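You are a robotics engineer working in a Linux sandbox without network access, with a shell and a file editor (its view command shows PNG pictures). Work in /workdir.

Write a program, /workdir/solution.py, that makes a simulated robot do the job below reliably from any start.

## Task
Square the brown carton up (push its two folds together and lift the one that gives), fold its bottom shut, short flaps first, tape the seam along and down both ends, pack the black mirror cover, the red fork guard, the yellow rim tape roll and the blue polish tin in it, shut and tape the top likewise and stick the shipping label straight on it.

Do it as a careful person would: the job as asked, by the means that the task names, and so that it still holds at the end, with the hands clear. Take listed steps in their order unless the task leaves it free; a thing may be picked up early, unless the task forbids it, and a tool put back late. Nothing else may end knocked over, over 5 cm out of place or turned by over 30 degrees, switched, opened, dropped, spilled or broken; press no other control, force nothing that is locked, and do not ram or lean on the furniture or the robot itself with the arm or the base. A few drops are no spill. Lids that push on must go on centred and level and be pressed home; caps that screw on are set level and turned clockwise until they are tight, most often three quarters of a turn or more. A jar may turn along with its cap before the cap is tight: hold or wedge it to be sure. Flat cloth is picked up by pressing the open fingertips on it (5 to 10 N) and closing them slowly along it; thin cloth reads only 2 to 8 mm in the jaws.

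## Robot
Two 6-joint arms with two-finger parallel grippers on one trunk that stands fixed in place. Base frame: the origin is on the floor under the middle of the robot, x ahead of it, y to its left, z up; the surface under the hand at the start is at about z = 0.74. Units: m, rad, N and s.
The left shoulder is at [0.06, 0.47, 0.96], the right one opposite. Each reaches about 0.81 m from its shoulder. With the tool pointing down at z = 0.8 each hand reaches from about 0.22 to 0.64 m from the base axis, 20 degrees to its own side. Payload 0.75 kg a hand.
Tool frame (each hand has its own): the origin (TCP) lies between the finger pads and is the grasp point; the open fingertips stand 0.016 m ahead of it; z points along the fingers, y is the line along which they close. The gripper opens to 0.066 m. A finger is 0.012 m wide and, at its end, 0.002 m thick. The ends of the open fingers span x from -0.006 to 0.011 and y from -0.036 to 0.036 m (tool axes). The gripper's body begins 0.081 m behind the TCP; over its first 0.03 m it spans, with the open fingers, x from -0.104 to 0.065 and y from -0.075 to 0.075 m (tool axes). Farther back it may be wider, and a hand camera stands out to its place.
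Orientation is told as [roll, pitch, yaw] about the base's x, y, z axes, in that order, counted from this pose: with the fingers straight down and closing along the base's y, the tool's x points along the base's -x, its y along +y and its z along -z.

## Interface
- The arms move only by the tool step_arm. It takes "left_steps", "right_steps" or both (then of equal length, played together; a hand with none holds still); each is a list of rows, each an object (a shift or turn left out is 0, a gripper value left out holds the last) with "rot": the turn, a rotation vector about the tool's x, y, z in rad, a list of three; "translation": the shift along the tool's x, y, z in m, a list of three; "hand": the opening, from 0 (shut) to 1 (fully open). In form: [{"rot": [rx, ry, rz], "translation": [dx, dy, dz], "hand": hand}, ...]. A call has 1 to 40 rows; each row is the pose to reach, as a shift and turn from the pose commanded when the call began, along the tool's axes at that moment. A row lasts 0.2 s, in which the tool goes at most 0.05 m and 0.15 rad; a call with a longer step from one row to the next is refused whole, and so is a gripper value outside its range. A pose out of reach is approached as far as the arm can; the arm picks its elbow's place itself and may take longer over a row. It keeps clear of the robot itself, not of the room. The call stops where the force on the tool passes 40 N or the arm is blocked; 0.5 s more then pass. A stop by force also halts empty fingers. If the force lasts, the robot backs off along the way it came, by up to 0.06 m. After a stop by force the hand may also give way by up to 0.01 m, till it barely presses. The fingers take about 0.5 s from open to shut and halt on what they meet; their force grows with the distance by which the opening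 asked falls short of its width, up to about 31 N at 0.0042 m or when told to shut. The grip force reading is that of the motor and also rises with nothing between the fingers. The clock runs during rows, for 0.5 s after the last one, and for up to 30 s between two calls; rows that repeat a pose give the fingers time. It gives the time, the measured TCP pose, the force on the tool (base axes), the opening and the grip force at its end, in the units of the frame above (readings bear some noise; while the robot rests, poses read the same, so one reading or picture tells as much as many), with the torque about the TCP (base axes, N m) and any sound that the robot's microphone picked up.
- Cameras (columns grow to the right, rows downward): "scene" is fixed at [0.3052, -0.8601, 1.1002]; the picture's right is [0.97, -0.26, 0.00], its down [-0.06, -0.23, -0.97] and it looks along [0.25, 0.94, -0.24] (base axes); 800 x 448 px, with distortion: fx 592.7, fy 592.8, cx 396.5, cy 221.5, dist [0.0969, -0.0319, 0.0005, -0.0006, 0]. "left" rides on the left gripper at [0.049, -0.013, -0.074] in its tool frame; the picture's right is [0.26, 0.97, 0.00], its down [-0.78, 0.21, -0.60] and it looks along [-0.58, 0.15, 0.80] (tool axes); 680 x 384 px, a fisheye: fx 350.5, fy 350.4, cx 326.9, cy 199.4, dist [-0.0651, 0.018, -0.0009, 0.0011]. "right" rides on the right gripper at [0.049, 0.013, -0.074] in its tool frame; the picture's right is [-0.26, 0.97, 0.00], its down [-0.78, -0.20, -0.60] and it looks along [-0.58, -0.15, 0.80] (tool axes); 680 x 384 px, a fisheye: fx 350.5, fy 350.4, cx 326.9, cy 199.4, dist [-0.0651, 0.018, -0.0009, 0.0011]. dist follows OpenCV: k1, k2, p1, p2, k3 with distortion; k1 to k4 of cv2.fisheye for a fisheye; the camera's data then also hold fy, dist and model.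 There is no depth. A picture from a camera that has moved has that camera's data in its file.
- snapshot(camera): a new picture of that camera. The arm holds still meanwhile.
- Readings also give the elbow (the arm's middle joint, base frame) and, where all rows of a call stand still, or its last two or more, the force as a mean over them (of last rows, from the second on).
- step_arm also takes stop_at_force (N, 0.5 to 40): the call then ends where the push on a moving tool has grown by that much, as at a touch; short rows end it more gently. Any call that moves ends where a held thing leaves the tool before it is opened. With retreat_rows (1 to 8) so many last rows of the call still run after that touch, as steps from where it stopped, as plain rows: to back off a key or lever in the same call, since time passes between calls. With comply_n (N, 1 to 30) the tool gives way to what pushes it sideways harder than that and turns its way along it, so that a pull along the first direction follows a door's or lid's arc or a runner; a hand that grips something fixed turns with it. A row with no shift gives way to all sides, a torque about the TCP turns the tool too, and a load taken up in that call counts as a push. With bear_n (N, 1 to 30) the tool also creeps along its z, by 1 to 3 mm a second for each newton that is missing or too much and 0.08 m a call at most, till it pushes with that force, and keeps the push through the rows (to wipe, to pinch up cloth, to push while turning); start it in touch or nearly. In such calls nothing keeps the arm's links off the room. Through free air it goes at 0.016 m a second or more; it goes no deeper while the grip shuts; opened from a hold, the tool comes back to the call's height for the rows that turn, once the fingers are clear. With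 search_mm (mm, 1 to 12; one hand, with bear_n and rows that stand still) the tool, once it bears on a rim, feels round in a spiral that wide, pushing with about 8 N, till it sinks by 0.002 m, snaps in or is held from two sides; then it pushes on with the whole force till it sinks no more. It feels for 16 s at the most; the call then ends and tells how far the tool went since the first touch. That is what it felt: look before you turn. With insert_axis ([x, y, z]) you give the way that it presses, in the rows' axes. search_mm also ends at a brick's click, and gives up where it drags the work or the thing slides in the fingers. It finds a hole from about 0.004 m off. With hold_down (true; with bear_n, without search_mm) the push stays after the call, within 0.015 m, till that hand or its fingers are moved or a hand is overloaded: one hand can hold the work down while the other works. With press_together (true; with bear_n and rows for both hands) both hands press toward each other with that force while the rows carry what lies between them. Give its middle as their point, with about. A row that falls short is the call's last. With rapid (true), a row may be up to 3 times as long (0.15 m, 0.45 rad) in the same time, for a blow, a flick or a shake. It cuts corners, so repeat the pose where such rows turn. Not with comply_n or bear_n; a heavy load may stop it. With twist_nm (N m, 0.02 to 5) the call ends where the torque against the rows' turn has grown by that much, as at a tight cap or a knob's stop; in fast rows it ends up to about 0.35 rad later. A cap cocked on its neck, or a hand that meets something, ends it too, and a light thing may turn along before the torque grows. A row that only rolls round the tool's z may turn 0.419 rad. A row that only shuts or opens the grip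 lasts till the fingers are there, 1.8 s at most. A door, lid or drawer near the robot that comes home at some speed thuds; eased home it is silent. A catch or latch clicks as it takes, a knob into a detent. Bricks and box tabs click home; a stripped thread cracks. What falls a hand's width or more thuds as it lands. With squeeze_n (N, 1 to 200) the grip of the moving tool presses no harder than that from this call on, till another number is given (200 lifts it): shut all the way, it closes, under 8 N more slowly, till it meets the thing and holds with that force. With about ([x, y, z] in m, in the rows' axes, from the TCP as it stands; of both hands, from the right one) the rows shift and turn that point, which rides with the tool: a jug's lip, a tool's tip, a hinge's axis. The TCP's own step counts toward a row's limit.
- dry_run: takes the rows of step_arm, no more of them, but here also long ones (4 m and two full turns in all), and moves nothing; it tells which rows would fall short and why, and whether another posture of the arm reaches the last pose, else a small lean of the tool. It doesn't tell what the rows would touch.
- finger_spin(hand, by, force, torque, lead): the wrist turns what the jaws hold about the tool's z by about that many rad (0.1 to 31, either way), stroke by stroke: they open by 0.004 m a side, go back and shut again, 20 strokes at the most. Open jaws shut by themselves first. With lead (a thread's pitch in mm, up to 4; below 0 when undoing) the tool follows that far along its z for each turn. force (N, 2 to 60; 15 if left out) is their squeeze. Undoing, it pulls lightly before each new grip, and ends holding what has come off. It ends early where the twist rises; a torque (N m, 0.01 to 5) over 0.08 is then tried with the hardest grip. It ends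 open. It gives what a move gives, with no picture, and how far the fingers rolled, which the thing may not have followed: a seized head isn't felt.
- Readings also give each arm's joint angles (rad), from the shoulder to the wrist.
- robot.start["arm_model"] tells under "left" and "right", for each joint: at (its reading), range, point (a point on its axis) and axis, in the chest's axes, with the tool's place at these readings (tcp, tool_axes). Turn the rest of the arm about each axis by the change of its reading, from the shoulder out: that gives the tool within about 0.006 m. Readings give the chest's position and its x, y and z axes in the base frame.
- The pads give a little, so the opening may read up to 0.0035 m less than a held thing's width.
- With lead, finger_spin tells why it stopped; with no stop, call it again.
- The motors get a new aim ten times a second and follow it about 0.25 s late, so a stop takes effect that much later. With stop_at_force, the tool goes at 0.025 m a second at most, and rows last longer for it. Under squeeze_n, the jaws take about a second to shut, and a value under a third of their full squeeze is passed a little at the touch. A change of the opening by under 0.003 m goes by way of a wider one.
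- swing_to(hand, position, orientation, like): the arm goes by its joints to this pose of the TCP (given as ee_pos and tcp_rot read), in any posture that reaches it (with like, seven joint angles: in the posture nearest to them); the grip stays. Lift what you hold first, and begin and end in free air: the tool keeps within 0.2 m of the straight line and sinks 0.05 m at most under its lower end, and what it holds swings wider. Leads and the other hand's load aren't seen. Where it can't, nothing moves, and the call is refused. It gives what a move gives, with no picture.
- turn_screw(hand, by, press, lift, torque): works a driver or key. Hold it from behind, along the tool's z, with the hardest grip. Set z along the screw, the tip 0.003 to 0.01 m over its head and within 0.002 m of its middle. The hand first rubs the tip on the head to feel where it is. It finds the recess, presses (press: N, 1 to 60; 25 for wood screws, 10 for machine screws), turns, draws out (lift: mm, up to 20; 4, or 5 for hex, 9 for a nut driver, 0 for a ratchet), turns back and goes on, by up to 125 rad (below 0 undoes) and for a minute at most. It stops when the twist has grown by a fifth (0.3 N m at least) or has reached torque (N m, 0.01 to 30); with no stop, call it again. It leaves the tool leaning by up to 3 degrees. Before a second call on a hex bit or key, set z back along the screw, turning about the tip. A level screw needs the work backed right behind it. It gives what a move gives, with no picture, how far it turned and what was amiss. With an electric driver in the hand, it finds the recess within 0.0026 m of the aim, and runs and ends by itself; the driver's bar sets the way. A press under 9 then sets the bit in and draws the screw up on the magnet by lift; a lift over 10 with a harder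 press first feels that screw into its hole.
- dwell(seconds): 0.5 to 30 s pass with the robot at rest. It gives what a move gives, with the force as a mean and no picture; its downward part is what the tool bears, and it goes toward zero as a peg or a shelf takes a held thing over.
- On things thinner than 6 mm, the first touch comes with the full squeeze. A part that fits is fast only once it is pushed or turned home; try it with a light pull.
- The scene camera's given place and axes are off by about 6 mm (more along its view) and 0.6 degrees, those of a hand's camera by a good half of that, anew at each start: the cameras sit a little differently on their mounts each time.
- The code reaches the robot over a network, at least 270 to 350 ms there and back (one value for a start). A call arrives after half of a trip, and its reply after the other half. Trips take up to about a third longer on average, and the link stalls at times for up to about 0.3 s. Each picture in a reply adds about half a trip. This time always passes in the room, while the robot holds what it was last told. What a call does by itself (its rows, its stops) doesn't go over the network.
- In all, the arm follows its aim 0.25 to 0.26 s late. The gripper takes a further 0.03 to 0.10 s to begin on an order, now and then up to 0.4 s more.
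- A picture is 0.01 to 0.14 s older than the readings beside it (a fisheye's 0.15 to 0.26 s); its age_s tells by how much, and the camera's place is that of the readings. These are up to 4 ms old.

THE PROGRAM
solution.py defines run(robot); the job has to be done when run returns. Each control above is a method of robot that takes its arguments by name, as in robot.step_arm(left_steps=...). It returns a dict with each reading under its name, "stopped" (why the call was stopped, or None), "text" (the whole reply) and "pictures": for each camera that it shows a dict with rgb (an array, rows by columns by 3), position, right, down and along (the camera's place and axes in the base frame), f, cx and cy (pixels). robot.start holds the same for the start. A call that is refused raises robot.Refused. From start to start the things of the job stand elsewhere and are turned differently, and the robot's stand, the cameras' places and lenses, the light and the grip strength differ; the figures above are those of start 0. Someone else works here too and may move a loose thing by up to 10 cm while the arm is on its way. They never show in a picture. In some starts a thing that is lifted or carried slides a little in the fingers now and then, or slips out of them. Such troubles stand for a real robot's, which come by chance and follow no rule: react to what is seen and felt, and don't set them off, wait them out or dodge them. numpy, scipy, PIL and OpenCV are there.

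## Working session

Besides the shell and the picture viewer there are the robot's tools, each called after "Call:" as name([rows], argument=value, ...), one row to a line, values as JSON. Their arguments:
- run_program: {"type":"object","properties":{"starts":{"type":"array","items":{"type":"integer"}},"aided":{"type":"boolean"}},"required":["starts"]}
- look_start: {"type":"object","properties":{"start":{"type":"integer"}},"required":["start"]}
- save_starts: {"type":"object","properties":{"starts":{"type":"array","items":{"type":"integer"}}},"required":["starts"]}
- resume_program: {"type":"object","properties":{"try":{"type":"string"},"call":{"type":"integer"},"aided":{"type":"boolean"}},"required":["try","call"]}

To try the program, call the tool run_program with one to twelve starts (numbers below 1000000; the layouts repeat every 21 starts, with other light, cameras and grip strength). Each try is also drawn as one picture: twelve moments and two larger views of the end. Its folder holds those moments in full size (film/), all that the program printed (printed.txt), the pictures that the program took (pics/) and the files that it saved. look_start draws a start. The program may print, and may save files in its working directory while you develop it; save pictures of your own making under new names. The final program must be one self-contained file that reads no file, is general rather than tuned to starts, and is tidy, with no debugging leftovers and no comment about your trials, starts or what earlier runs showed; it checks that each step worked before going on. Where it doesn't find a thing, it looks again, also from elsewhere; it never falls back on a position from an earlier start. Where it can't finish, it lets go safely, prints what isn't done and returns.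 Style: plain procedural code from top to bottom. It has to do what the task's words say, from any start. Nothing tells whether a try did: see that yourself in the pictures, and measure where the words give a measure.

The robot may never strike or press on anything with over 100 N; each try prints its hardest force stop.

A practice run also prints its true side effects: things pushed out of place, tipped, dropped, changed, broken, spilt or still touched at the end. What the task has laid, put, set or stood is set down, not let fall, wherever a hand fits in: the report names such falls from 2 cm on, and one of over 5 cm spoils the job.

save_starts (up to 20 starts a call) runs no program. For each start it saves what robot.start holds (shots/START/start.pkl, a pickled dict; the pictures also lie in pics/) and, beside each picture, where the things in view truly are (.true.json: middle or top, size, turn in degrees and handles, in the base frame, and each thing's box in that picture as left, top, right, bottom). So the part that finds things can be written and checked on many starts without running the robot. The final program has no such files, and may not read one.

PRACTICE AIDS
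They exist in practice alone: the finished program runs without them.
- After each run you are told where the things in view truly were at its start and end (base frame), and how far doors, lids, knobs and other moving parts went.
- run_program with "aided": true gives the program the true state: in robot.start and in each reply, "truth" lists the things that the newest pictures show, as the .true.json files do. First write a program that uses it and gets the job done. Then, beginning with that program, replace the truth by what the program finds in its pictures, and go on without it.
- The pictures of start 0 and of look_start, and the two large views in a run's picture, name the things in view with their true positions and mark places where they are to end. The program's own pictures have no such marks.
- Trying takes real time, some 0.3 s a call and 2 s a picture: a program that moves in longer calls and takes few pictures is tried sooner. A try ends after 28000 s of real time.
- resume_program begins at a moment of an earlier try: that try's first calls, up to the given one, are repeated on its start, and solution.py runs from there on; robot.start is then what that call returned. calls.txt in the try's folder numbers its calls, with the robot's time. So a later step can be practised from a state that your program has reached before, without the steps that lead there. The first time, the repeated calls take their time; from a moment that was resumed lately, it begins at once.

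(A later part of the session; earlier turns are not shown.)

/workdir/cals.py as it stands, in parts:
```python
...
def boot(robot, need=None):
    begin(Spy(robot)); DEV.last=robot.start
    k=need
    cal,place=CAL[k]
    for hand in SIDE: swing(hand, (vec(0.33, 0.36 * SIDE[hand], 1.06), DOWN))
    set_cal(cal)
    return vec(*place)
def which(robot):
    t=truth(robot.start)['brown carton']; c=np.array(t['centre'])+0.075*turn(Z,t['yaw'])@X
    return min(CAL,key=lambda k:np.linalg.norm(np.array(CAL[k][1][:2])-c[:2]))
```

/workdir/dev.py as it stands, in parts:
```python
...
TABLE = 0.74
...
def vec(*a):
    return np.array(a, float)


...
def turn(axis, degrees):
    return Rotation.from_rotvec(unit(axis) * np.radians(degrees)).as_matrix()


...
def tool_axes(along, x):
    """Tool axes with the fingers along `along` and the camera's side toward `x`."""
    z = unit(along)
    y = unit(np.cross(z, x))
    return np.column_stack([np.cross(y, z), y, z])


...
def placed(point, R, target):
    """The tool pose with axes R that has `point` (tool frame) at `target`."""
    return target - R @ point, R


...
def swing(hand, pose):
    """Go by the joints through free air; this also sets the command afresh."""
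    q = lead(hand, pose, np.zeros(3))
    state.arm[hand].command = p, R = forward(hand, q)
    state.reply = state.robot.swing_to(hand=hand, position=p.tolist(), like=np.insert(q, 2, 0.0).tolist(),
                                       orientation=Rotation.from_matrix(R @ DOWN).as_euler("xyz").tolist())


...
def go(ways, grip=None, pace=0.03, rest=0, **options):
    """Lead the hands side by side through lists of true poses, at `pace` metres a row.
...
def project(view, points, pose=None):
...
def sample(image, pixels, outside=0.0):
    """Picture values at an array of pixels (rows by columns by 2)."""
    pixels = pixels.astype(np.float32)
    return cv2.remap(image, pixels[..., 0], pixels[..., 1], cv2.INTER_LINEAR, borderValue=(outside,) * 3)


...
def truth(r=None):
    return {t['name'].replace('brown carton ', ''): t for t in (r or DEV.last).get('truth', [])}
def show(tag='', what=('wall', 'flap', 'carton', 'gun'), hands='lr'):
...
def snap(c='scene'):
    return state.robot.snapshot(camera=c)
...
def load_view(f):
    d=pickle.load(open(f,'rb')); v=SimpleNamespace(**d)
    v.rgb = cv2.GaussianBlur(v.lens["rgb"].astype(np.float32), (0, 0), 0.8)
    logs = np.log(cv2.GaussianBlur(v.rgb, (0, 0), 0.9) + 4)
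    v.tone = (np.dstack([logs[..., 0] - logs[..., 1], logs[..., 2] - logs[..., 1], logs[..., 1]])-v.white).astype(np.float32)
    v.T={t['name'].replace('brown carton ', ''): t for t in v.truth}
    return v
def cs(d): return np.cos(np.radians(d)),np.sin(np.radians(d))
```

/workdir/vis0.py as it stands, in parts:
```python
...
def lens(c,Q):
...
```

View /workdir/tmp/m2.png

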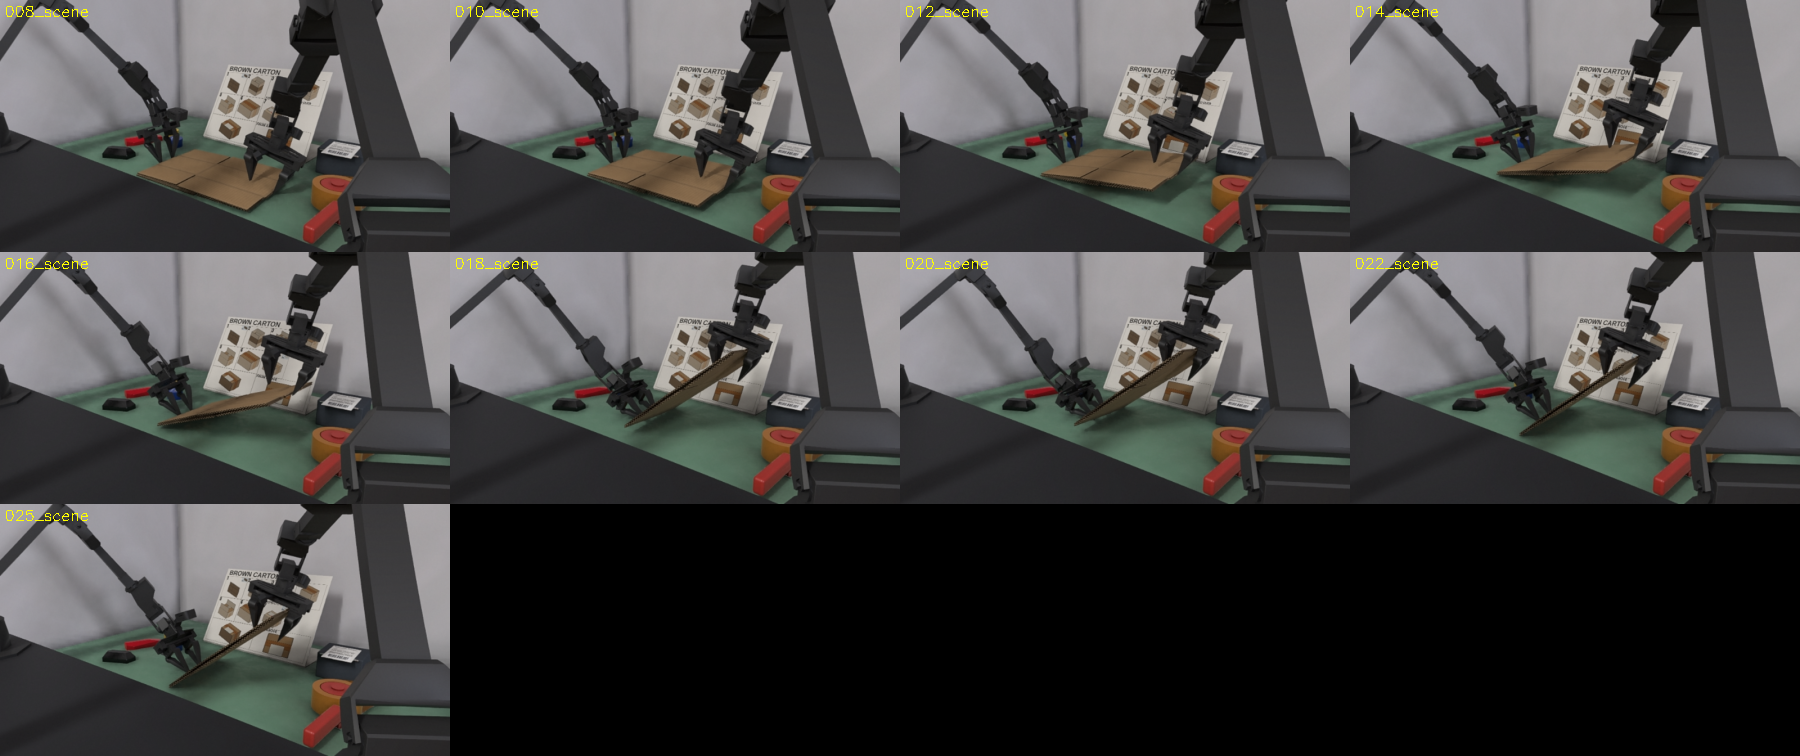

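View /workdir/tmp/m1.png

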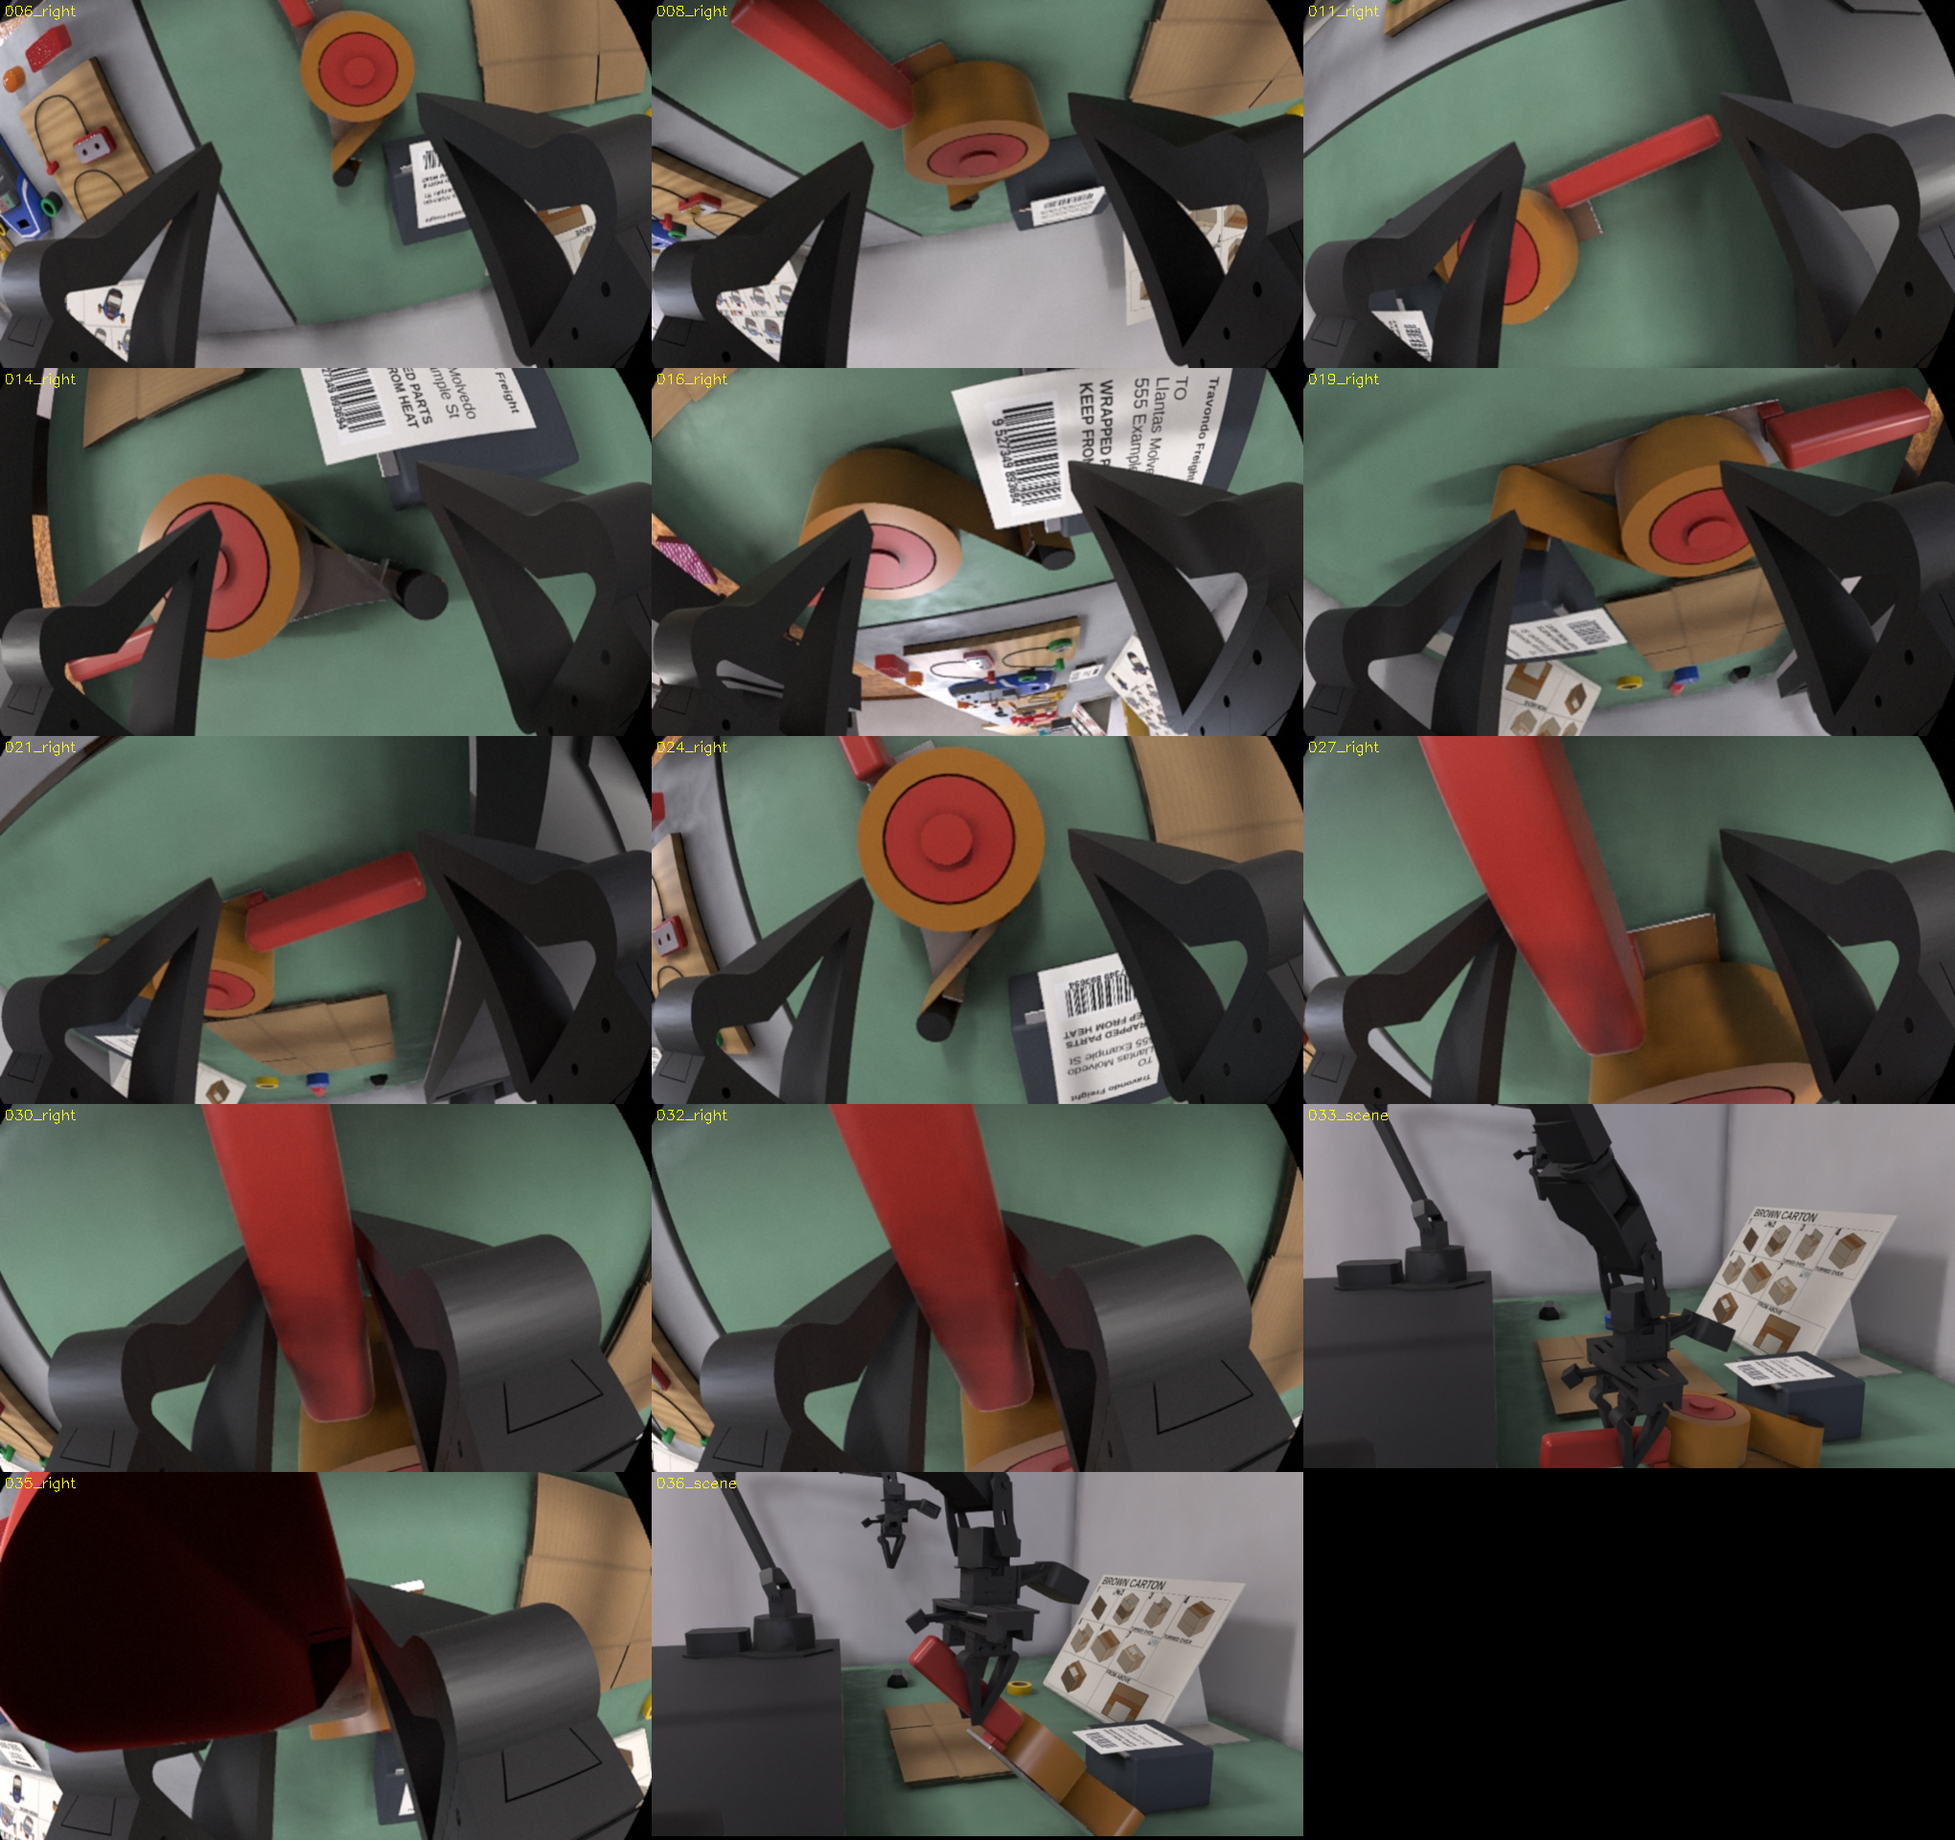

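```bash
cd /workdir && cat > exp.py <<'E'
def run(robot):
    k=which(robot); place=boot(robot,k)
    def test(eL,eR):
        snap(); t=truth()['brown carton']; u=-turn(Z,t['yaw'])@X; c=vec(*t['centre'])-0.075*u; c[2]=TABLE
        A=c+0.179*u; C=c-0.179*u
        def L(p,F=0*Z): return (*placed(vec(-0.001,0,0.016),tool_axes(-u*cs(eL)[0]-Z*cs(eL)[1],u),p),F)
        def R(p,F=0*Z): return (*placed(vec(-0.001,0,0.016),tool_axes(u*cs(eR)[0]-Z*cs(eR)[1],-u),p),F)
        swing('left',L(A+0.012*u+0.1*Z)[:2]); swing('right',R(C-0.012*u+0.1*Z)[:2])
        go({'left':[L(A+0.012*u+0.02*Z)],'right':[R(C-0.012*u+0.02*Z)]},{'left':0.75,'right':0.75})
        go({'left':[L(A+0.01*u+0.001*Z),L(A+0.001*Z,F=-6*u)],'right':[R(C-0.01*u+0.001*Z),R(C+0.001*Z,F=6*u)]},pace=0.008); show('T %d %d'%(eL,eR),('right wall',))
        for F in (6,10,14,18):
            ok=go({'left':[L(A+0.001*Z,F=-F*u)],'right':[R(C+0.016*Z,F=F*u)]},pace=0.008,rest=2); snap(); show('   F%d'%F,('right wall','carton'))
            if not ok or truth()['right wall']['now']>3.5: break
        if ok: go({'left':[L(A+0.001*Z)],'right':[R(C+0.001*Z)]},pace=0.012)
        go({'left':[L(A+0.012*u+0.003*Z),L(A+0.012*u+0.1*Z)],'right':[R(C-0.012*u+0.003*Z),R(C-0.012*u+0.1*Z)]},pace=0.02)
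    for e in ([(60,62),(85,62),(60,86),(85,86),(72,72)] if k==11 else [(72,86),(72,72),(60,72)]): test(*e)
E
./mk; cat > ortho.py <<'E'
from dev import *
import glob,sys
def ortho(v,o,e1,e2,r1,r2,res=0.0005,grid=0.01):
    a=np.arange(r1[0],r1[1],res); b=np.arange(r2[1],r2[0],-res)
    P=o+a[None,:,None]*e1+b[:,None,None]*e2
    im=sample(v.lens['rgb'],project(v,P.reshape(-1,3)).reshape(len(b),len(a),2)).copy()
    im=np.clip(im*1.3,0,255).astype(np.uint8); ov=im.copy()
    for x in np.arange(np.ceil(r1[0]/grid),r1[1]/grid)*grid:
        c=int(round((x-r1[0])/res)); big=abs(x/0.05-round(x/0.05))<1e-6
        cv2.line(ov,(c,0),(c,len(b)),(255,255,0) if big else (255,255,255),1)
        if big: cv2.putText(im,'%d'%round(x*1000),(c+2,12),0,0.45,(255,255,0),1); cv2.putText(ov,'%d'%round(x*1000),(c+2,12),0,0.45,(255,255,0),1)
    for y in np.arange(np.ceil(r2[0]/grid),r2[1]/grid)*grid:
        c=int(round((r2[1]-y)/res)); big=abs(y/0.05-round(y/0.05))<1e-6
        cv2.line(ov,(0,c),(len(a),c),(255,255,0) if big else (255,255,255),1)
        if big: cv2.putText(im,'%d'%round(y*1000),(2,c-2),0,0.45,(255,255,0),1); cv2.putText(ov,'%d'%round(y*1000),(2,c-2),0,0.45,(255,255,0),1)
    return cv2.addWeighted(im,0.75,ov,0.25,0)
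def save(ims,cols,out='tmp/m1.png'):
    while len(ims)%cols: ims.append(np.zeros_like(ims[0]))
    cv2.imwrite(out,np.vstack([np.hstack(ims[i:i+cols]) for i in range(0,len(ims),cols)])[...,::-1])
E
cat > t9.py <<'E'
from ortho import *
V=[load_view(f) for f in sorted(glob.glob('runs/014_start3/view*.pkl'))]
g=vec(0.364,-0.271,0.74); a=turn(Z,10)@X; b=np.cross(Z,a)
ims=[]
for i,z in ((3,0.056),(7,0.056),(3,0.003),(7,0.003),(2,0.044),(6,0.044),(2,0.003),(0,0.003)):
    ims.append(ortho(V[i],g+z*Z,a,b,(-0.17,0.17),(-0.08,0.08),0.0004))
save(ims,2)
E
python3 t9.py
```

```text
(no output)
```

Call:
run_program(starts=[11,6], aided=true)

```text
start 11: the program crashed; ended at 15 s after 9 calls; force stops 1, the hardest at 50 N; side effects: carton left is still touched; picture: runs/015_start11/film.png
truly, at the start (base frame, m): brown carton middle [0.299, 0.18, 0.742], turned -89.0 degrees; black mirror cover middle [0.553, 0.352, 0.755], turned 3.0 degrees; brown carton inside top [0.254, 0.179, 0.818], turned -89.0 degrees; red fork guard middle [0.315, 0.454, 0.753], turned 25.0 degrees; yellow rim tape roll middle [0.622, 0.435, 0.75], turned -134.0 degrees; blue polish tin middle [0.534, 0.205, 0.754], turned -145.0 degrees; shipping label middle [0.588, -0.155, 0.815], turned -86.0 degrees; brown carton back wall middle [0.301, 0.03, 0.751], turned to 178.0 degrees (shut 90.0, open 0.0); brown carton back bottom flap middle [0.212, 0.029, 0.751], turned to 0.0 degrees (shut 90.0, open 0.0); brown carton back top flap middle [0.39, 0.031, 0.751], turned to 0.0 degrees (shut 90.0, open 0.0); brown carton front bottom flap middle [0.21, 0.179, 0.742], turned to 0.0 degrees (shut 90.0, open 0.0); brown carton left wall middle [0.299, 0.21, 0.748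], turned to 2.0 degrees (shut 90.0, open 0.0); brown carton front top flap middle [0.388, 0.181, 0.742], turned to 0.0 degrees (shut 90.0, open 0.0); brown carton left bottom flap middle [0.214, 0.209, 0.748], turned to 0.0 degrees (shut 90.0, open 0.0); brown carton left top flap middle [0.384, 0.211, 0.748], turned to 0.0 degrees (shut 90.0, open 0.0); red tape gun middle [0.376, -0.252, 0.769], turned 6.0 degrees
truly, at the end (base frame, m): brown carton middle [0.3, 0.172, 0.742], turned -89.0 degrees; black mirror cover middle [0.553, 0.352, 0.755], turned 3.0 degrees; brown carton inside top [0.255, 0.171, 0.818], turned -89.0 degrees; red fork guard middle [0.315, 0.454, 0.753], turned 25.0 degrees; yellow rim tape roll middle [0.622, 0.435, 0.75], turned -134.0 degrees; blue polish tin middle [0.534, 0.205, 0.754], turned -145.0 degrees; shipping label middle [0.588, -0.155, 0.815], turned -86.0 degrees; brown carton right wall middle [0.303, -0.008, 0.744], turned to 2.0 degrees (shut 90.0, open 0.0); brown carton left wall middle [0.299, 0.202, 0.748], turned to 2.0 degrees (shut 90.0, open 0.0); brown carton back wall middle [0.303, 0.022, 0.751], turned to 178.0 degrees (shut 90.0, open 0.0); brown carton right bottom flap middle [0.219, -0.01, 0.744], turned to -0.0 degrees (shut 90.0, open 0.0); brown carton right top flap middle [0.388, -0.006, 0.744], turned to -0.0 degrees (shut 90.0, open 0.0); brown carton left bottom flap middle [0.214, 0.2, 0.748], turned to 0.0 degrees (shut 90.0, open 0.0); brown carton left top flap middle [0.384, 0.204, 0.748], turned to 0.0 degrees (shut 90.0, open 0.0); brown carton back bottom flap middle [0.214, 0.02, 0.751], turned to 0.0 degrees (shut 90.0, open 0.0); brown carton back top flap middle [0.392, 0.024,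 0.751], turned to 0.0 degrees (shut 90.0, open 0.0)
truly, parts that move: brown carton back wall turns from 90 (shut) to 0 (open) degrees: 178 at the start, 178 to 178 on the way, 178 at the end; brown carton back bottom flap turns from 90 (shut) to 0 (open) degrees: 0 at the start, 0 to 0 on the way, 0 at the end; brown carton back top flap turns from 90 (shut) to 0 (open) degrees: 0 at the start, 0 to 0 on the way, 0 at the end; brown carton front bottom flap turns from 90 (shut) to 0 (open) degrees: 0 at the start, 0 to 0 on the way, 0 at the end; brown carton left wall turns from 90 (shut) to 0 (open) degrees: 2 at the start, 2 to 2 on the way, 2 at the end; brown carton front top flap turns from 90 (shut) to 0 (open) degrees: 0 at the start, 0 to 0 on the way, 0 at the end; brown carton left bottom flap turns from 90 (shut) to 0 (open) degrees: 0 at the start, 0 to 0 on the way, 0 at the end; brown carton left top flap turns from 90 (shut) to 0 (open) degrees: 0 at the start, 0 to 0 on the way, 0 at the end
Traceback (most recent call last):
  File "solution.py", line 582, in run
    for e in ([(60,62),(85,62),(60,86),(85,86),(72,72)] if k==11 else [(72,86),(72,72),(60,72)]): test(*e)
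                                                                                                  ~~~~^^^^
  File "solution.py", line 579, in test
    if not ok or truth()['right wall']['now']>3.5: break
                 ~~~~~~~^^^^^^^^^^^^^^
KeyError: 'right wall'

start 6: the program crashed; ended at 33 s after 24 calls; force stops 0; side effects: carton is still touched; carton right is still touched; carton back is still touched; carton left is still touched; picture: runs/015_start6/film.png
truly, at the start (base frame, m): brown carton middle [0.447, 0.105, 0.742], turned -88.0 degrees; black mirror cover middle [0.383, 0.372, 0.755], turned 114.0 degrees; brown carton inside top [0.402, 0.103, 0.818], turned -88.0 degrees; red fork guard middle [0.524, 0.421, 0.753], turned 157.0 degrees; yellow rim tape roll middle [0.654, 0.414, 0.75], turned 48.0 degrees; blue polish tin middle [0.567, 0.31, 0.754], turned 28.0 degrees; shipping label middle [0.673, -0.23, 0.815], turned -87.0 degrees; brown carton back bottom flap middle [0.363, -0.048, 0.751], turned to 0.0 degrees (shut 90.0, open 0.0); brown carton right bottom flap middle [0.368, -0.078, 0.744], turned to -0.0 degrees (shut 90.0, open 0.0); brown carton front bottom flap middle [0.358, 0.102, 0.742], turned to 0.0 degrees (shut 90.0, open 0.0); brown carton back wall middle [0.452, -0.045, 0.751], turned to 178.0 degrees (shut 90.0, open 0.0); brown carton left bottom flap middle [0.361, 0.132, 0.748], turned to 0.0 degrees (shut 90.0, open 0.0); brown carton right wall middle [0.453, -0.075, 0.744], turned to 2.0 degrees (shut 90.0, open 0.0); brown carton left wall middle [0.446, 0.135, 0.748], turned to 2.0 degrees (shut 90.0, open 0.0); brown carton back top flap middle [0.541, -0.042, 0.751],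 turned to 0.0 degrees (shut 90.0, open 0.0); brown carton right top flap middle [0.538, -0.072, 0.744], turned to -0.0 degrees (shut 90.0, open 0.0)
truly, at the end (base frame, m): brown carton middle [0.451, 0.101, 0.744], turned -88.0 degrees; black mirror cover middle [0.383, 0.372, 0.755], turned 114.0 degrees; brown carton inside top [0.406, 0.102, 0.821], turned -88.0 degrees; red fork guard middle [0.524, 0.421, 0.753], turned 157.0 degrees; yellow rim tape roll middle [0.654, 0.414, 0.75], turned 48.0 degrees; blue polish tin middle [0.567, 0.31, 0.754], turned 28.0 degrees; shipping label middle [0.673, -0.23, 0.815], turned -87.0 degrees; brown carton left wall middle [0.45, 0.131, 0.75], turned to 2.0 degrees (shut 90.0, open 0.0); brown carton right wall middle [0.456, -0.079, 0.751], turned to 2.0 degrees (shut 90.0, open 0.0); brown carton back wall middle [0.455, -0.048, 0.757], turned to 178.0 degrees (shut 90.0, open 0.0); brown carton left top flap middle [0.535, 0.134, 0.75], turned to 0.0 degrees (shut 90.0, open 0.0); brown carton right bottom flap middle [0.371, -0.081, 0.752], turned to 0.2 degrees (shut 90.0, open 0.0); brown carton right top flap middle [0.54, -0.076, 0.751], turned to -0.0 degrees (shut 90.0, open 0.0); brown carton left bottom flap middle [0.365, 0.129, 0.75], turned to 0.0 degrees (shut 90.0, open 0.0); red tape gun middle [0.45, -0.289, 0.769], turned -4.0 degrees; brown carton front top flap middle [0.539, 0.104, 0.744], turned to 0.1 degrees (shut 90.0, open 0.0)
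truly, parts that move: brown carton back bottom flap turns from 90 (shut) to 0 (open) degrees: 0 at the start, 0 to 0 on the way, 0 at the end; brown carton right bottom flap turns from 90 (shut) to 0 (open) degrees: -0 at the start, -0 to 0.2 on the way, 0.2 at the end; brown carton front bottom flap turns from 90 (shut) to 0 (open) degrees: 0 at the start, 0 to 0.4 on the way, 0.4 at the end; brown carton back wall turns from 90 (shut) to 0 (open) degrees: 178 at the start, 178 to 178 on the way, 178 at the end; brown carton left bottom flap turns from 90 (shut) to 0 (open) degrees: 0 at the start, 0 to 0 on the way, 0 at the end; brown carton right wall turns from 90 (shut) to 0 (open) degrees: 2 at the start, 2 to 2 on the way, 2 at the end; brown carton left wall turns from 90 (shut) to 0 (open) degrees: 2 at the start, 2 to 2 on the way, 2 at the end; brown carton back top flap turns from 90 (shut) to 0 (open) degrees: 0 at the start, 0 to 0 on the way, 0 at the end
Traceback (most recent call last):
  File "solution.py", line 582, in run
    for e in ([(60,62),(85,62),(60,86),(85,86),(72,72)] if k==11 else [(72,86),(72,72),(60,72)]): test(*e)
                                                                                                  ~~~~^^^^
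  File "solution.py", line 579, in test
    if not ok or truth()['right wall']['now']>3.5: break
                 ~~~~~~~^^^^^^^^^^^^^^
KeyError: 'right wall'
```

```bash
cd /workdir && ./lg 160 015_start11; ./lg 160 015_start6
```

```text
/workdir/runs/015_start11
   !! #7 ['stopped in row 6 (left hand): the force on the tool passed its limit at 50 N (the readings are from after the stop); the commanded pose is now the me
#7 T 60 62 L e[0 0 0] F[ 0 -1  1] w54 R e[0 0 0] F[1 2 2] w50 | 
#9    F6 L e[ 3 -6  6] F[-2  3  7] w52 R e[-5 10  9] F[ 0  0 -3] w50 | carton [0.3, 0.172, 0.742] y-89 t0
Traceback (most recent call last):
  File "solution.py", line 582, in run
    for e in ([(60,62),(85,62),(60,86),(85,86),(72,72)] if k==11 else [(72,86),(72,72),(60,72)]): test(*e)
                                                                                                  ~~~~^^^^
  File "solution.py", line 579, in test
    if not ok or truth()['right wall']['now']>3.5: break
                 ~~~~~~~^^^^^^^^^^^^^^
KeyError: 'right wall'
/workdir/runs/015_start6
#7 T 72 86 L e[3 6 2] F[-7 15  8] w50 R e[-3  2  1] F[ -7 -13   5] w50 | RW 2
#9    F6 L e[3 5 2] F[-7 13  8] w50 R e[-4  1 -6] F[ 1 -6 -4] w50 | carton [0.449, 0.104, 0.744] y-88 t1, RW 2
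#11    F10 L e[4 5 2] F[-6 17  4] w50 R e[-3  1 -6] F[  4 -10  -3] w50 | carton [0.449, 0.104, 0.744] y-88 t1, RW 2
#13    F14 L e[4 5 2] F[-3 21  2] w50 R e[-3  1 -5] F[  4 -17  -2] w50 | carton [0.45, 0.104, 0.744] y-88 t1, RW 2
#15    F18 L e[5 4 2] F[ 1 24  2] w50 R e[-2  0 -5] F[  3 -22  -2] w50 | carton [0.451, 0.104, 0.744] y-88 t1, RW 2
#22 T 72 72 L e[2 5 2] F[-7 13  7] w50 R e[-3  2  2] F[ -7 -11   4] w50 | RW 2
#24    F6 L e[2 3 2] F[-6 12  6] w50 R e[-4  2 -5] F[ 2 -5 -3] w50 | carton [0.451, 0.101, 0.744] y-88 t1
Traceback (most recent call last):
  File "solution.py", line 582, in run
    for e in ([(60,62),(85,62),(60,86),(85,86),(72,72)] if k==11 else [(72,86),(72,72),(60,72)]): test(*e)
                                                                                                  ~~~~^^^^
  File "solution.py", line 579, in test
    if not ok or truth()['right wall']['now']>3.5: break
                 ~~~~~~~^^^^^^^^^^^^^^
KeyError: 'right wall'
```

View /workdir/tmp/m1.png

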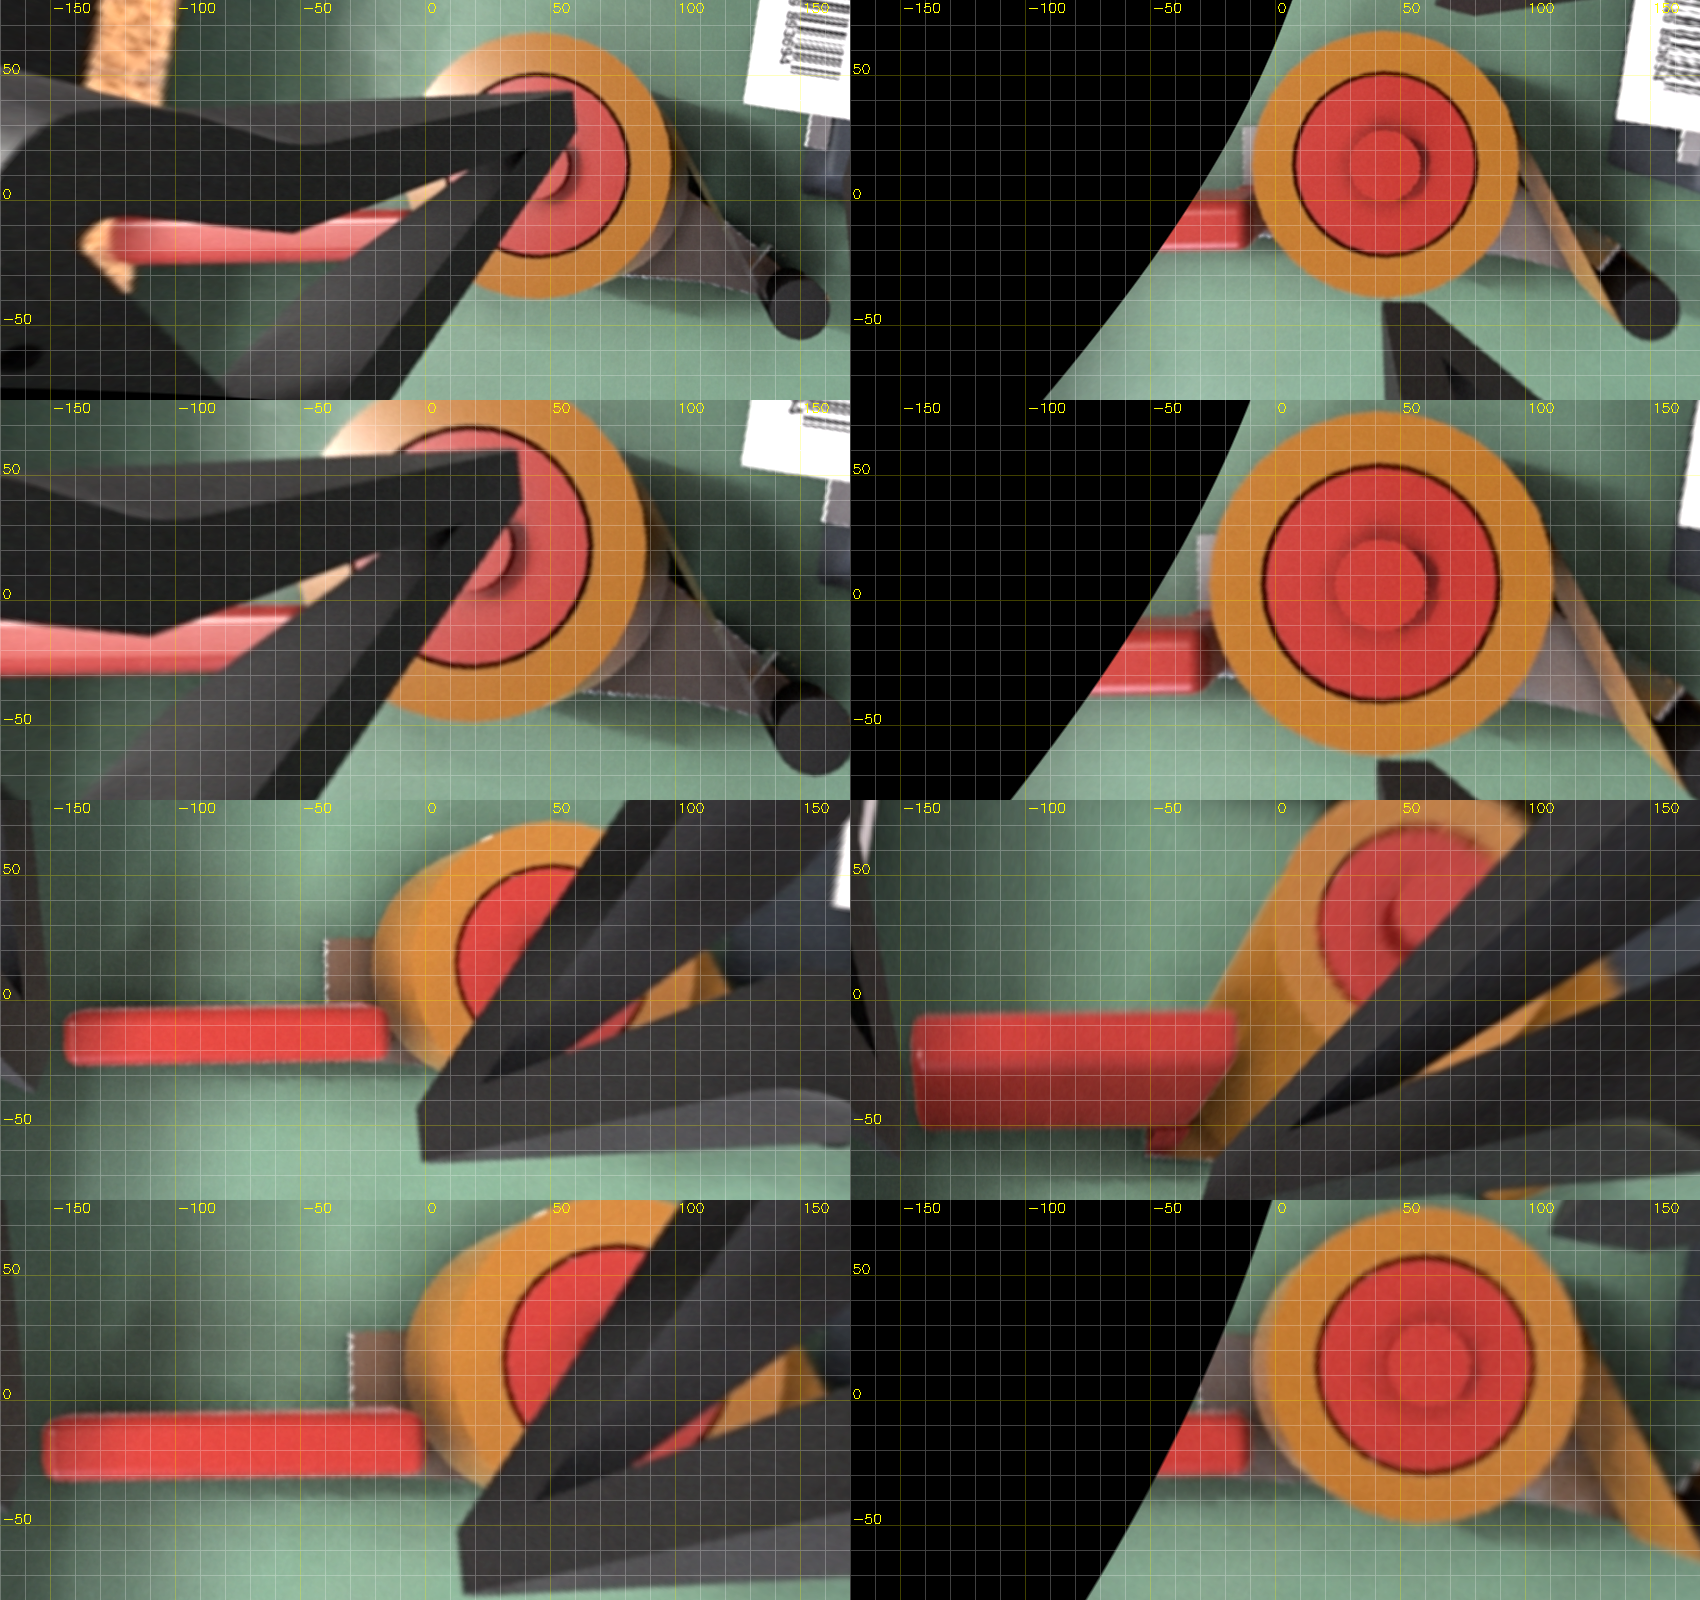

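```bash
cd /workdir && cat >> src/z_dev.py <<'E'
def theta():
    T=truth()
    for n in ('right wall','left wall'):
        if n in T: return T[n]['now']
    return 180-T['back wall']['now'] if 'back wall' in T else -1
def tips(opening):
    return np.array([[x,s*(0.033*opening+t),0.016] for x in(-0.001,0.0094) for s in(1,-1) for t in (0,0.002)])
def onfloor(point,R,p,opening):
    """point above p, lowest fingertip corner at p's height"""
    pose=placed(point,R,p); low=(tips(opening)@R.T)[:,2].min()+pose[0][2]
    return pose[0]+Z*(p[2]-low),R
E
cat > exp.py <<'E'
def run(robot):
    k=which(robot); place=boot(robot,k)
    def test(cL,cR):
        snap(); t=truth()['brown carton']; u=-turn(Z,t['yaw'])@X; c=vec(*t['centre'])-0.075*u; c[2]=TABLE; n=turn(Z,-90)@u
        A=c+0.179*u; C=c-0.179*u
        def H(s,cfg):
            kind,el,h=cfg; al=-s*u*cs(el)[0]-Z*cs(el)[1]
            pt,R,op={'side':(vec(-0.001,0,0.016),tool_axes(al,s*u),0.75),'pad':(vec(0.004,0.033*s,0.016),tool_axes(al,-n),1),'wedge':(vec(0.004,0,0.016),tool_axes(al,-n),0)}[kind]
            return (lambda p,F=0*Z:(*onfloor(pt,R,p+h*Z/1000,op),F)),op
        (L,oL),(R,oR)=H(1,cL),H(-1,cR)
        swing('left',L(A+0.012*u+0.1*Z)[:2]); swing('right',R(C-0.012*u+0.1*Z)[:2])
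        go({'left':[L(A+0.012*u+0.02*Z)],'right':[R(C-0.012*u+0.02*Z)]},{'left':oL,'right':oR})
        go({'left':[L(A+0.01*u),L(A,F=-6*u)],'right':[R(C-0.01*u),R(C,F=6*u)]},pace=0.008); show('T %s %s'%(cL,cR),())
        for F in (10,15,20,25,29):
            ok=go({'left':[L(A,F=-F*u)],'right':[R(C+0.016*Z,F=F*u)]},pace=0.008,rest=1); snap('left'); show('   F%d th%.1f'%(F,theta()),('carton',))
            if not ok or theta()>3.5: break
        if ok: go({'left':[L(A+0.001*Z)],'right':[R(C+0.001*Z)]},pace=0.012)
        go({'left':[L(A+0.012*u+0.003*Z),L(A+0.012*u+0.1*Z)],'right':[R(C-0.012*u+0.003*Z),R(C-0.012*u+0.1*Z)]},pace=0.02)
    for e in {11:[(('side',80,0),('side',86,0)),(('side',67,0),('side',86,0)),(('side',67,0),('side',62,4)),(('side',72,0),('side',72,0))],
              3:[(('wedge',62,0),('wedge',70,0)),(('side',67,0),('side',62,0)),(('pad',60,0),('side',72,0)),(('side',67,0),('side',72,0))]}[k]: test(*e)
E
./mk
```

```text
(no output)
```

Call:
run_program(starts=[11,3], aided=true)

```text
start 11: the program ran to its end; ended at 77 s after 62 calls; force stops 3, the hardest at 49 N; side effects: none; picture: runs/016_start11/film.png
truly, at the start (base frame, m): brown carton middle [0.299, 0.18, 0.742], turned -89.0 degrees; black mirror cover middle [0.553, 0.352, 0.755], turned 3.0 degrees; brown carton inside top [0.254, 0.179, 0.818], turned -89.0 degrees; red fork guard middle [0.315, 0.454, 0.753], turned 25.0 degrees; yellow rim tape roll middle [0.622, 0.435, 0.75], turned -134.0 degrees; blue polish tin middle [0.534, 0.205, 0.754], turned -145.0 degrees; shipping label middle [0.588, -0.155, 0.815], turned -86.0 degrees; brown carton back wall middle [0.301, 0.03, 0.751], turned to 178.0 degrees (shut 90.0, open 0.0);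 brown carton back bottom flap middle [0.212, 0.029, 0.751], turned to 0.0 degrees (shut 90.0, open 0.0); brown carton back top flap middle [0.39, 0.031, 0.751], turned to 0.0 degrees (shut 90.0, open 0.0); brown carton front bottom flap middle [0.21, 0.179, 0.742], turned to 0.0 degrees (shut 90.0, open 0.0); brown carton left wall middle [0.299, 0.21, 0.748], turned to 2.0 degrees (shut 90.0, open 0.0); brown carton front top flap middle [0.388, 0.181, 0.742], turned to 0.0 degrees (shut 90.0, open 0.0); brown carton left bottom flap middle [0.214, 0.209, 0.748], turned to 0.0 degrees (shut 90.0, open 0.0); brown carton left top flap middle [0.384, 0.211, 0.748], turned to 0.0 degrees (shut 90.0, open 0.0); red tape gun middle [0.376, -0.252, 0.769], turned 6.0 degrees
truly, at the end (base frame, m): brown carton middle [0.296, 0.198, 0.742], turned -85.0 degrees; black mirror cover middle [0.553, 0.352, 0.755], turned 3.0 degrees; brown carton inside top [0.251, 0.194, 0.818], turned -85.0 degrees; red fork guard middle [0.315, 0.454, 0.753], turned 25.0 degrees; yellow rim tape roll middle [0.622, 0.435, 0.75], turned -134.0 degrees; blue polish tin middle [0.534, 0.205, 0.754], turned -145.0 degrees; shipping label middle [0.588, -0.155, 0.815], turned -86.0 degrees; brown carton left wall middle [0.293, 0.228, 0.748], turned to 2.0 degrees (shut 90.0, open 0.0); brown carton right wall middle [0.31, 0.018, 0.744], turned to 2.0 degrees (shut 90.0, open 0.0); brown carton back wall middle [0.308, 0.049, 0.751], turned to 178.0 degrees (shut 90.0, open 0.0); brown carton left bottom flap middle [0.208, 0.221, 0.748], turned to 0.0 degrees (shut 90.0, open 0.0); brown carton left top flap middle [0.378, 0.235, 0.748], turned to 0.0 degrees (shut 90.0, open 0.0); brown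 carton right bottom flap middle [0.226, 0.012, 0.744], turned to 0.1 degrees (shut 90.0, open 0.0); brown carton right top flap middle [0.395, 0.026, 0.744], turned to 0.1 degrees (shut 90.0, open 0.0); brown carton back bottom flap middle [0.219, 0.041, 0.751], turned to 0.1 degrees (shut 90.0, open 0.0); brown carton back top flap middle [0.396, 0.056, 0.751], turned to 0.0 degrees (shut 90.0, open 0.0)
truly, parts that move: brown carton back wall turns from 90 (shut) to 0 (open) degrees: 178 at the start, 173.5 to 178 on the way, 178 at the end; brown carton back bottom flap turns from 90 (shut) to 0 (open) degrees: 0 at the start, 0 to 0.1 on the way, 0.1 at the end; brown carton back top flap turns from 90 (shut) to 0 (open) degrees: 0 at the start, 0 to 0 on the way, 0 at the end; brown carton front bottom flap turns from 90 (shut) to 0 (open) degrees: 0 at the start, 0 to 0.2 on the way, 0.2 at the end; brown carton left wall turns from 90 (shut) to 0 (open) degrees: 2 at the start, 2 to 6.5 on the way, 2 at the end; brown carton front top flap turns from 90 (shut) to 0 (open) degrees: 0 at the start, 0 to 0.2 on the way, 0.2 at the end; brown carton left bottom flap turns from 90 (shut) to 0 (open) degrees: 0 at the start, 0 to 0 on the way, 0 at the end; brown carton left top flap turns from 90 (shut) to 0 (open) degrees: 0 at the start, 0 to 0 on the way, 0 at the end

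start 3: the program ran to its end; ended at 73 s after 54 calls; force stops 0; side effects: none; picture: runs/016_start3/film.png
truly, at the start (base frame, m): brown carton middle [0.38, 0.145, 0.742], turned -90.0 degrees; black mirror cover middle [0.309, 0.455, 0.755], turned -99.0 degrees; brown carton inside top [0.335, 0.145, 0.818], turned -90.0 degrees; red fork guard middle [0.476, 0.427, 0.753], turned 81.0 degrees; yellow rim tape roll middle [0.571, 0.298, 0.75], turned 113.0 degrees; blue polish tin middle [0.444, 0.308, 0.754], turned 96.0 degrees; shipping label middle [0.535, -0.185, 0.815], turned -90.0 degrees; brown carton back bottom flap middle [0.291, -0.005, 0.751], turned to 0.0 degrees (shut 90.0, open 0.0); brown carton right bottom flap middle [0.295, -0.035, 0.744], turned to -0.0 degrees (shut 90.0, open 0.0); brown carton back wall middle [0.38, -0.005, 0.751], turned to 178.0 degrees (shut 90.0, open 0.0); brown carton right wall middle [0.38, -0.035, 0.744], turned to 2.0 degrees (shut 90.0, open 0.0); brown carton front bottom flap middle [0.291, 0.145, 0.742], turned to 0.0 degrees (shut 90.0, open 0.0); brown carton left bottom flap middle [0.295, 0.175, 0.748], turned to 0.0 degrees (shut 90.0, open 0.0); brown carton back top flap middle [0.469, -0.005, 0.751], turned to 0.0 degrees (shut 90.0, open 0.0); brown carton right top flap middle [0.465, -0.035, 0.744], turned to -0.0 degrees (shut 90.0, open 0.0); brown carton left wall middle [0.38, 0.175, 0.748], turned to 2.0 degrees (shut 90.0, open 0.0)
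truly, at the end (base frame, m): brown carton middle [0.392, 0.128, 0.742], turned -93.0 degrees; black mirror cover middle [0.309, 0.455, 0.755], turned -99.0 degrees; brown carton inside top [0.348, 0.13, 0.818], turned -93.0 degrees; red fork guard middle [0.476, 0.427, 0.753], turned 81.0 degrees; yellow rim tape roll middle [0.571, 0.298, 0.75], turned 113.0 degrees; blue polish tin middle [0.444, 0.308, 0.754], turned 96.0 degrees; shipping label middle [0.535, -0.185, 0.815], turned -90.0 degrees; brown carton left wall middle [0.394, 0.158, 0.748], turned to 2.0 degrees (shut 90.0, open 0.0); brown carton right wall middle [0.383, -0.052, 0.744], turned to 2.0 degrees (shut 90.0, open 0.0); red tape gun middle [0.364, -0.271, 0.769], turned 10.0 degrees; brown carton back wall middle [0.385, -0.022, 0.751], turned to 178.0 degrees (shut 90.0, open 0.0); brown carton left bottom flap middle [0.309, 0.162, 0.748], turned to 0.0 degrees (shut 90.0, open 0.0); brown carton left top flap middle [0.479, 0.154, 0.748], turned to 0.0 degrees (shut 90.0, open 0.0); brown carton right bottom flap middle [0.298, -0.047, 0.744], turned to 0.0 degrees (shut 90.0, open 0.0); brown carton right top flap middle [0.468, -0.056, 0.744], turned to -0.1 degrees (shut 90.0, open 0.0); brown carton back bottom flap middle [0.296, -0.017, 0.751], turned to 0.1 degrees (shut 90.0, open 0.0)
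truly, parts that move: brown carton back bottom flap turns from 90 (shut) to 0 (open) degrees: 0 at the start, 0 to 0.1 on the way, 0.1 at the end; brown carton right bottom flap turns from 90 (shut) to 0 (open) degrees: -0 at the start, -0 to -0 on the way, 0 at the end; brown carton back wall turns from 90 (shut) to 0 (open) degrees: 178 at the start, 174 to 178 on the way, 178 at the end; brown carton right wall turns from 90 (shut) to 0 (open) degrees: 2 at the start, 2 to 6 on the way, 2 at the end; brown carton front bottom flap turns from 90 (shut) to 0 (open) degrees: 0 at the start, 0 to 0.1 on the way, 0.1 at the end; brown carton left bottom flap turns from 90 (shut) to 0 (open) degrees: 0 at the start, 0 to 0 on the way, 0 at the end; brown carton back top flap turns from 90 (shut) to 0 (open) degrees: 0 at the start, 0 to 0 on the way, 0 at the end; brown carton right top flap turns from 90 (shut) to 0 (open) degrees: -0 at the start, -0.1 to -0 on the way, -0.1 at the end
```

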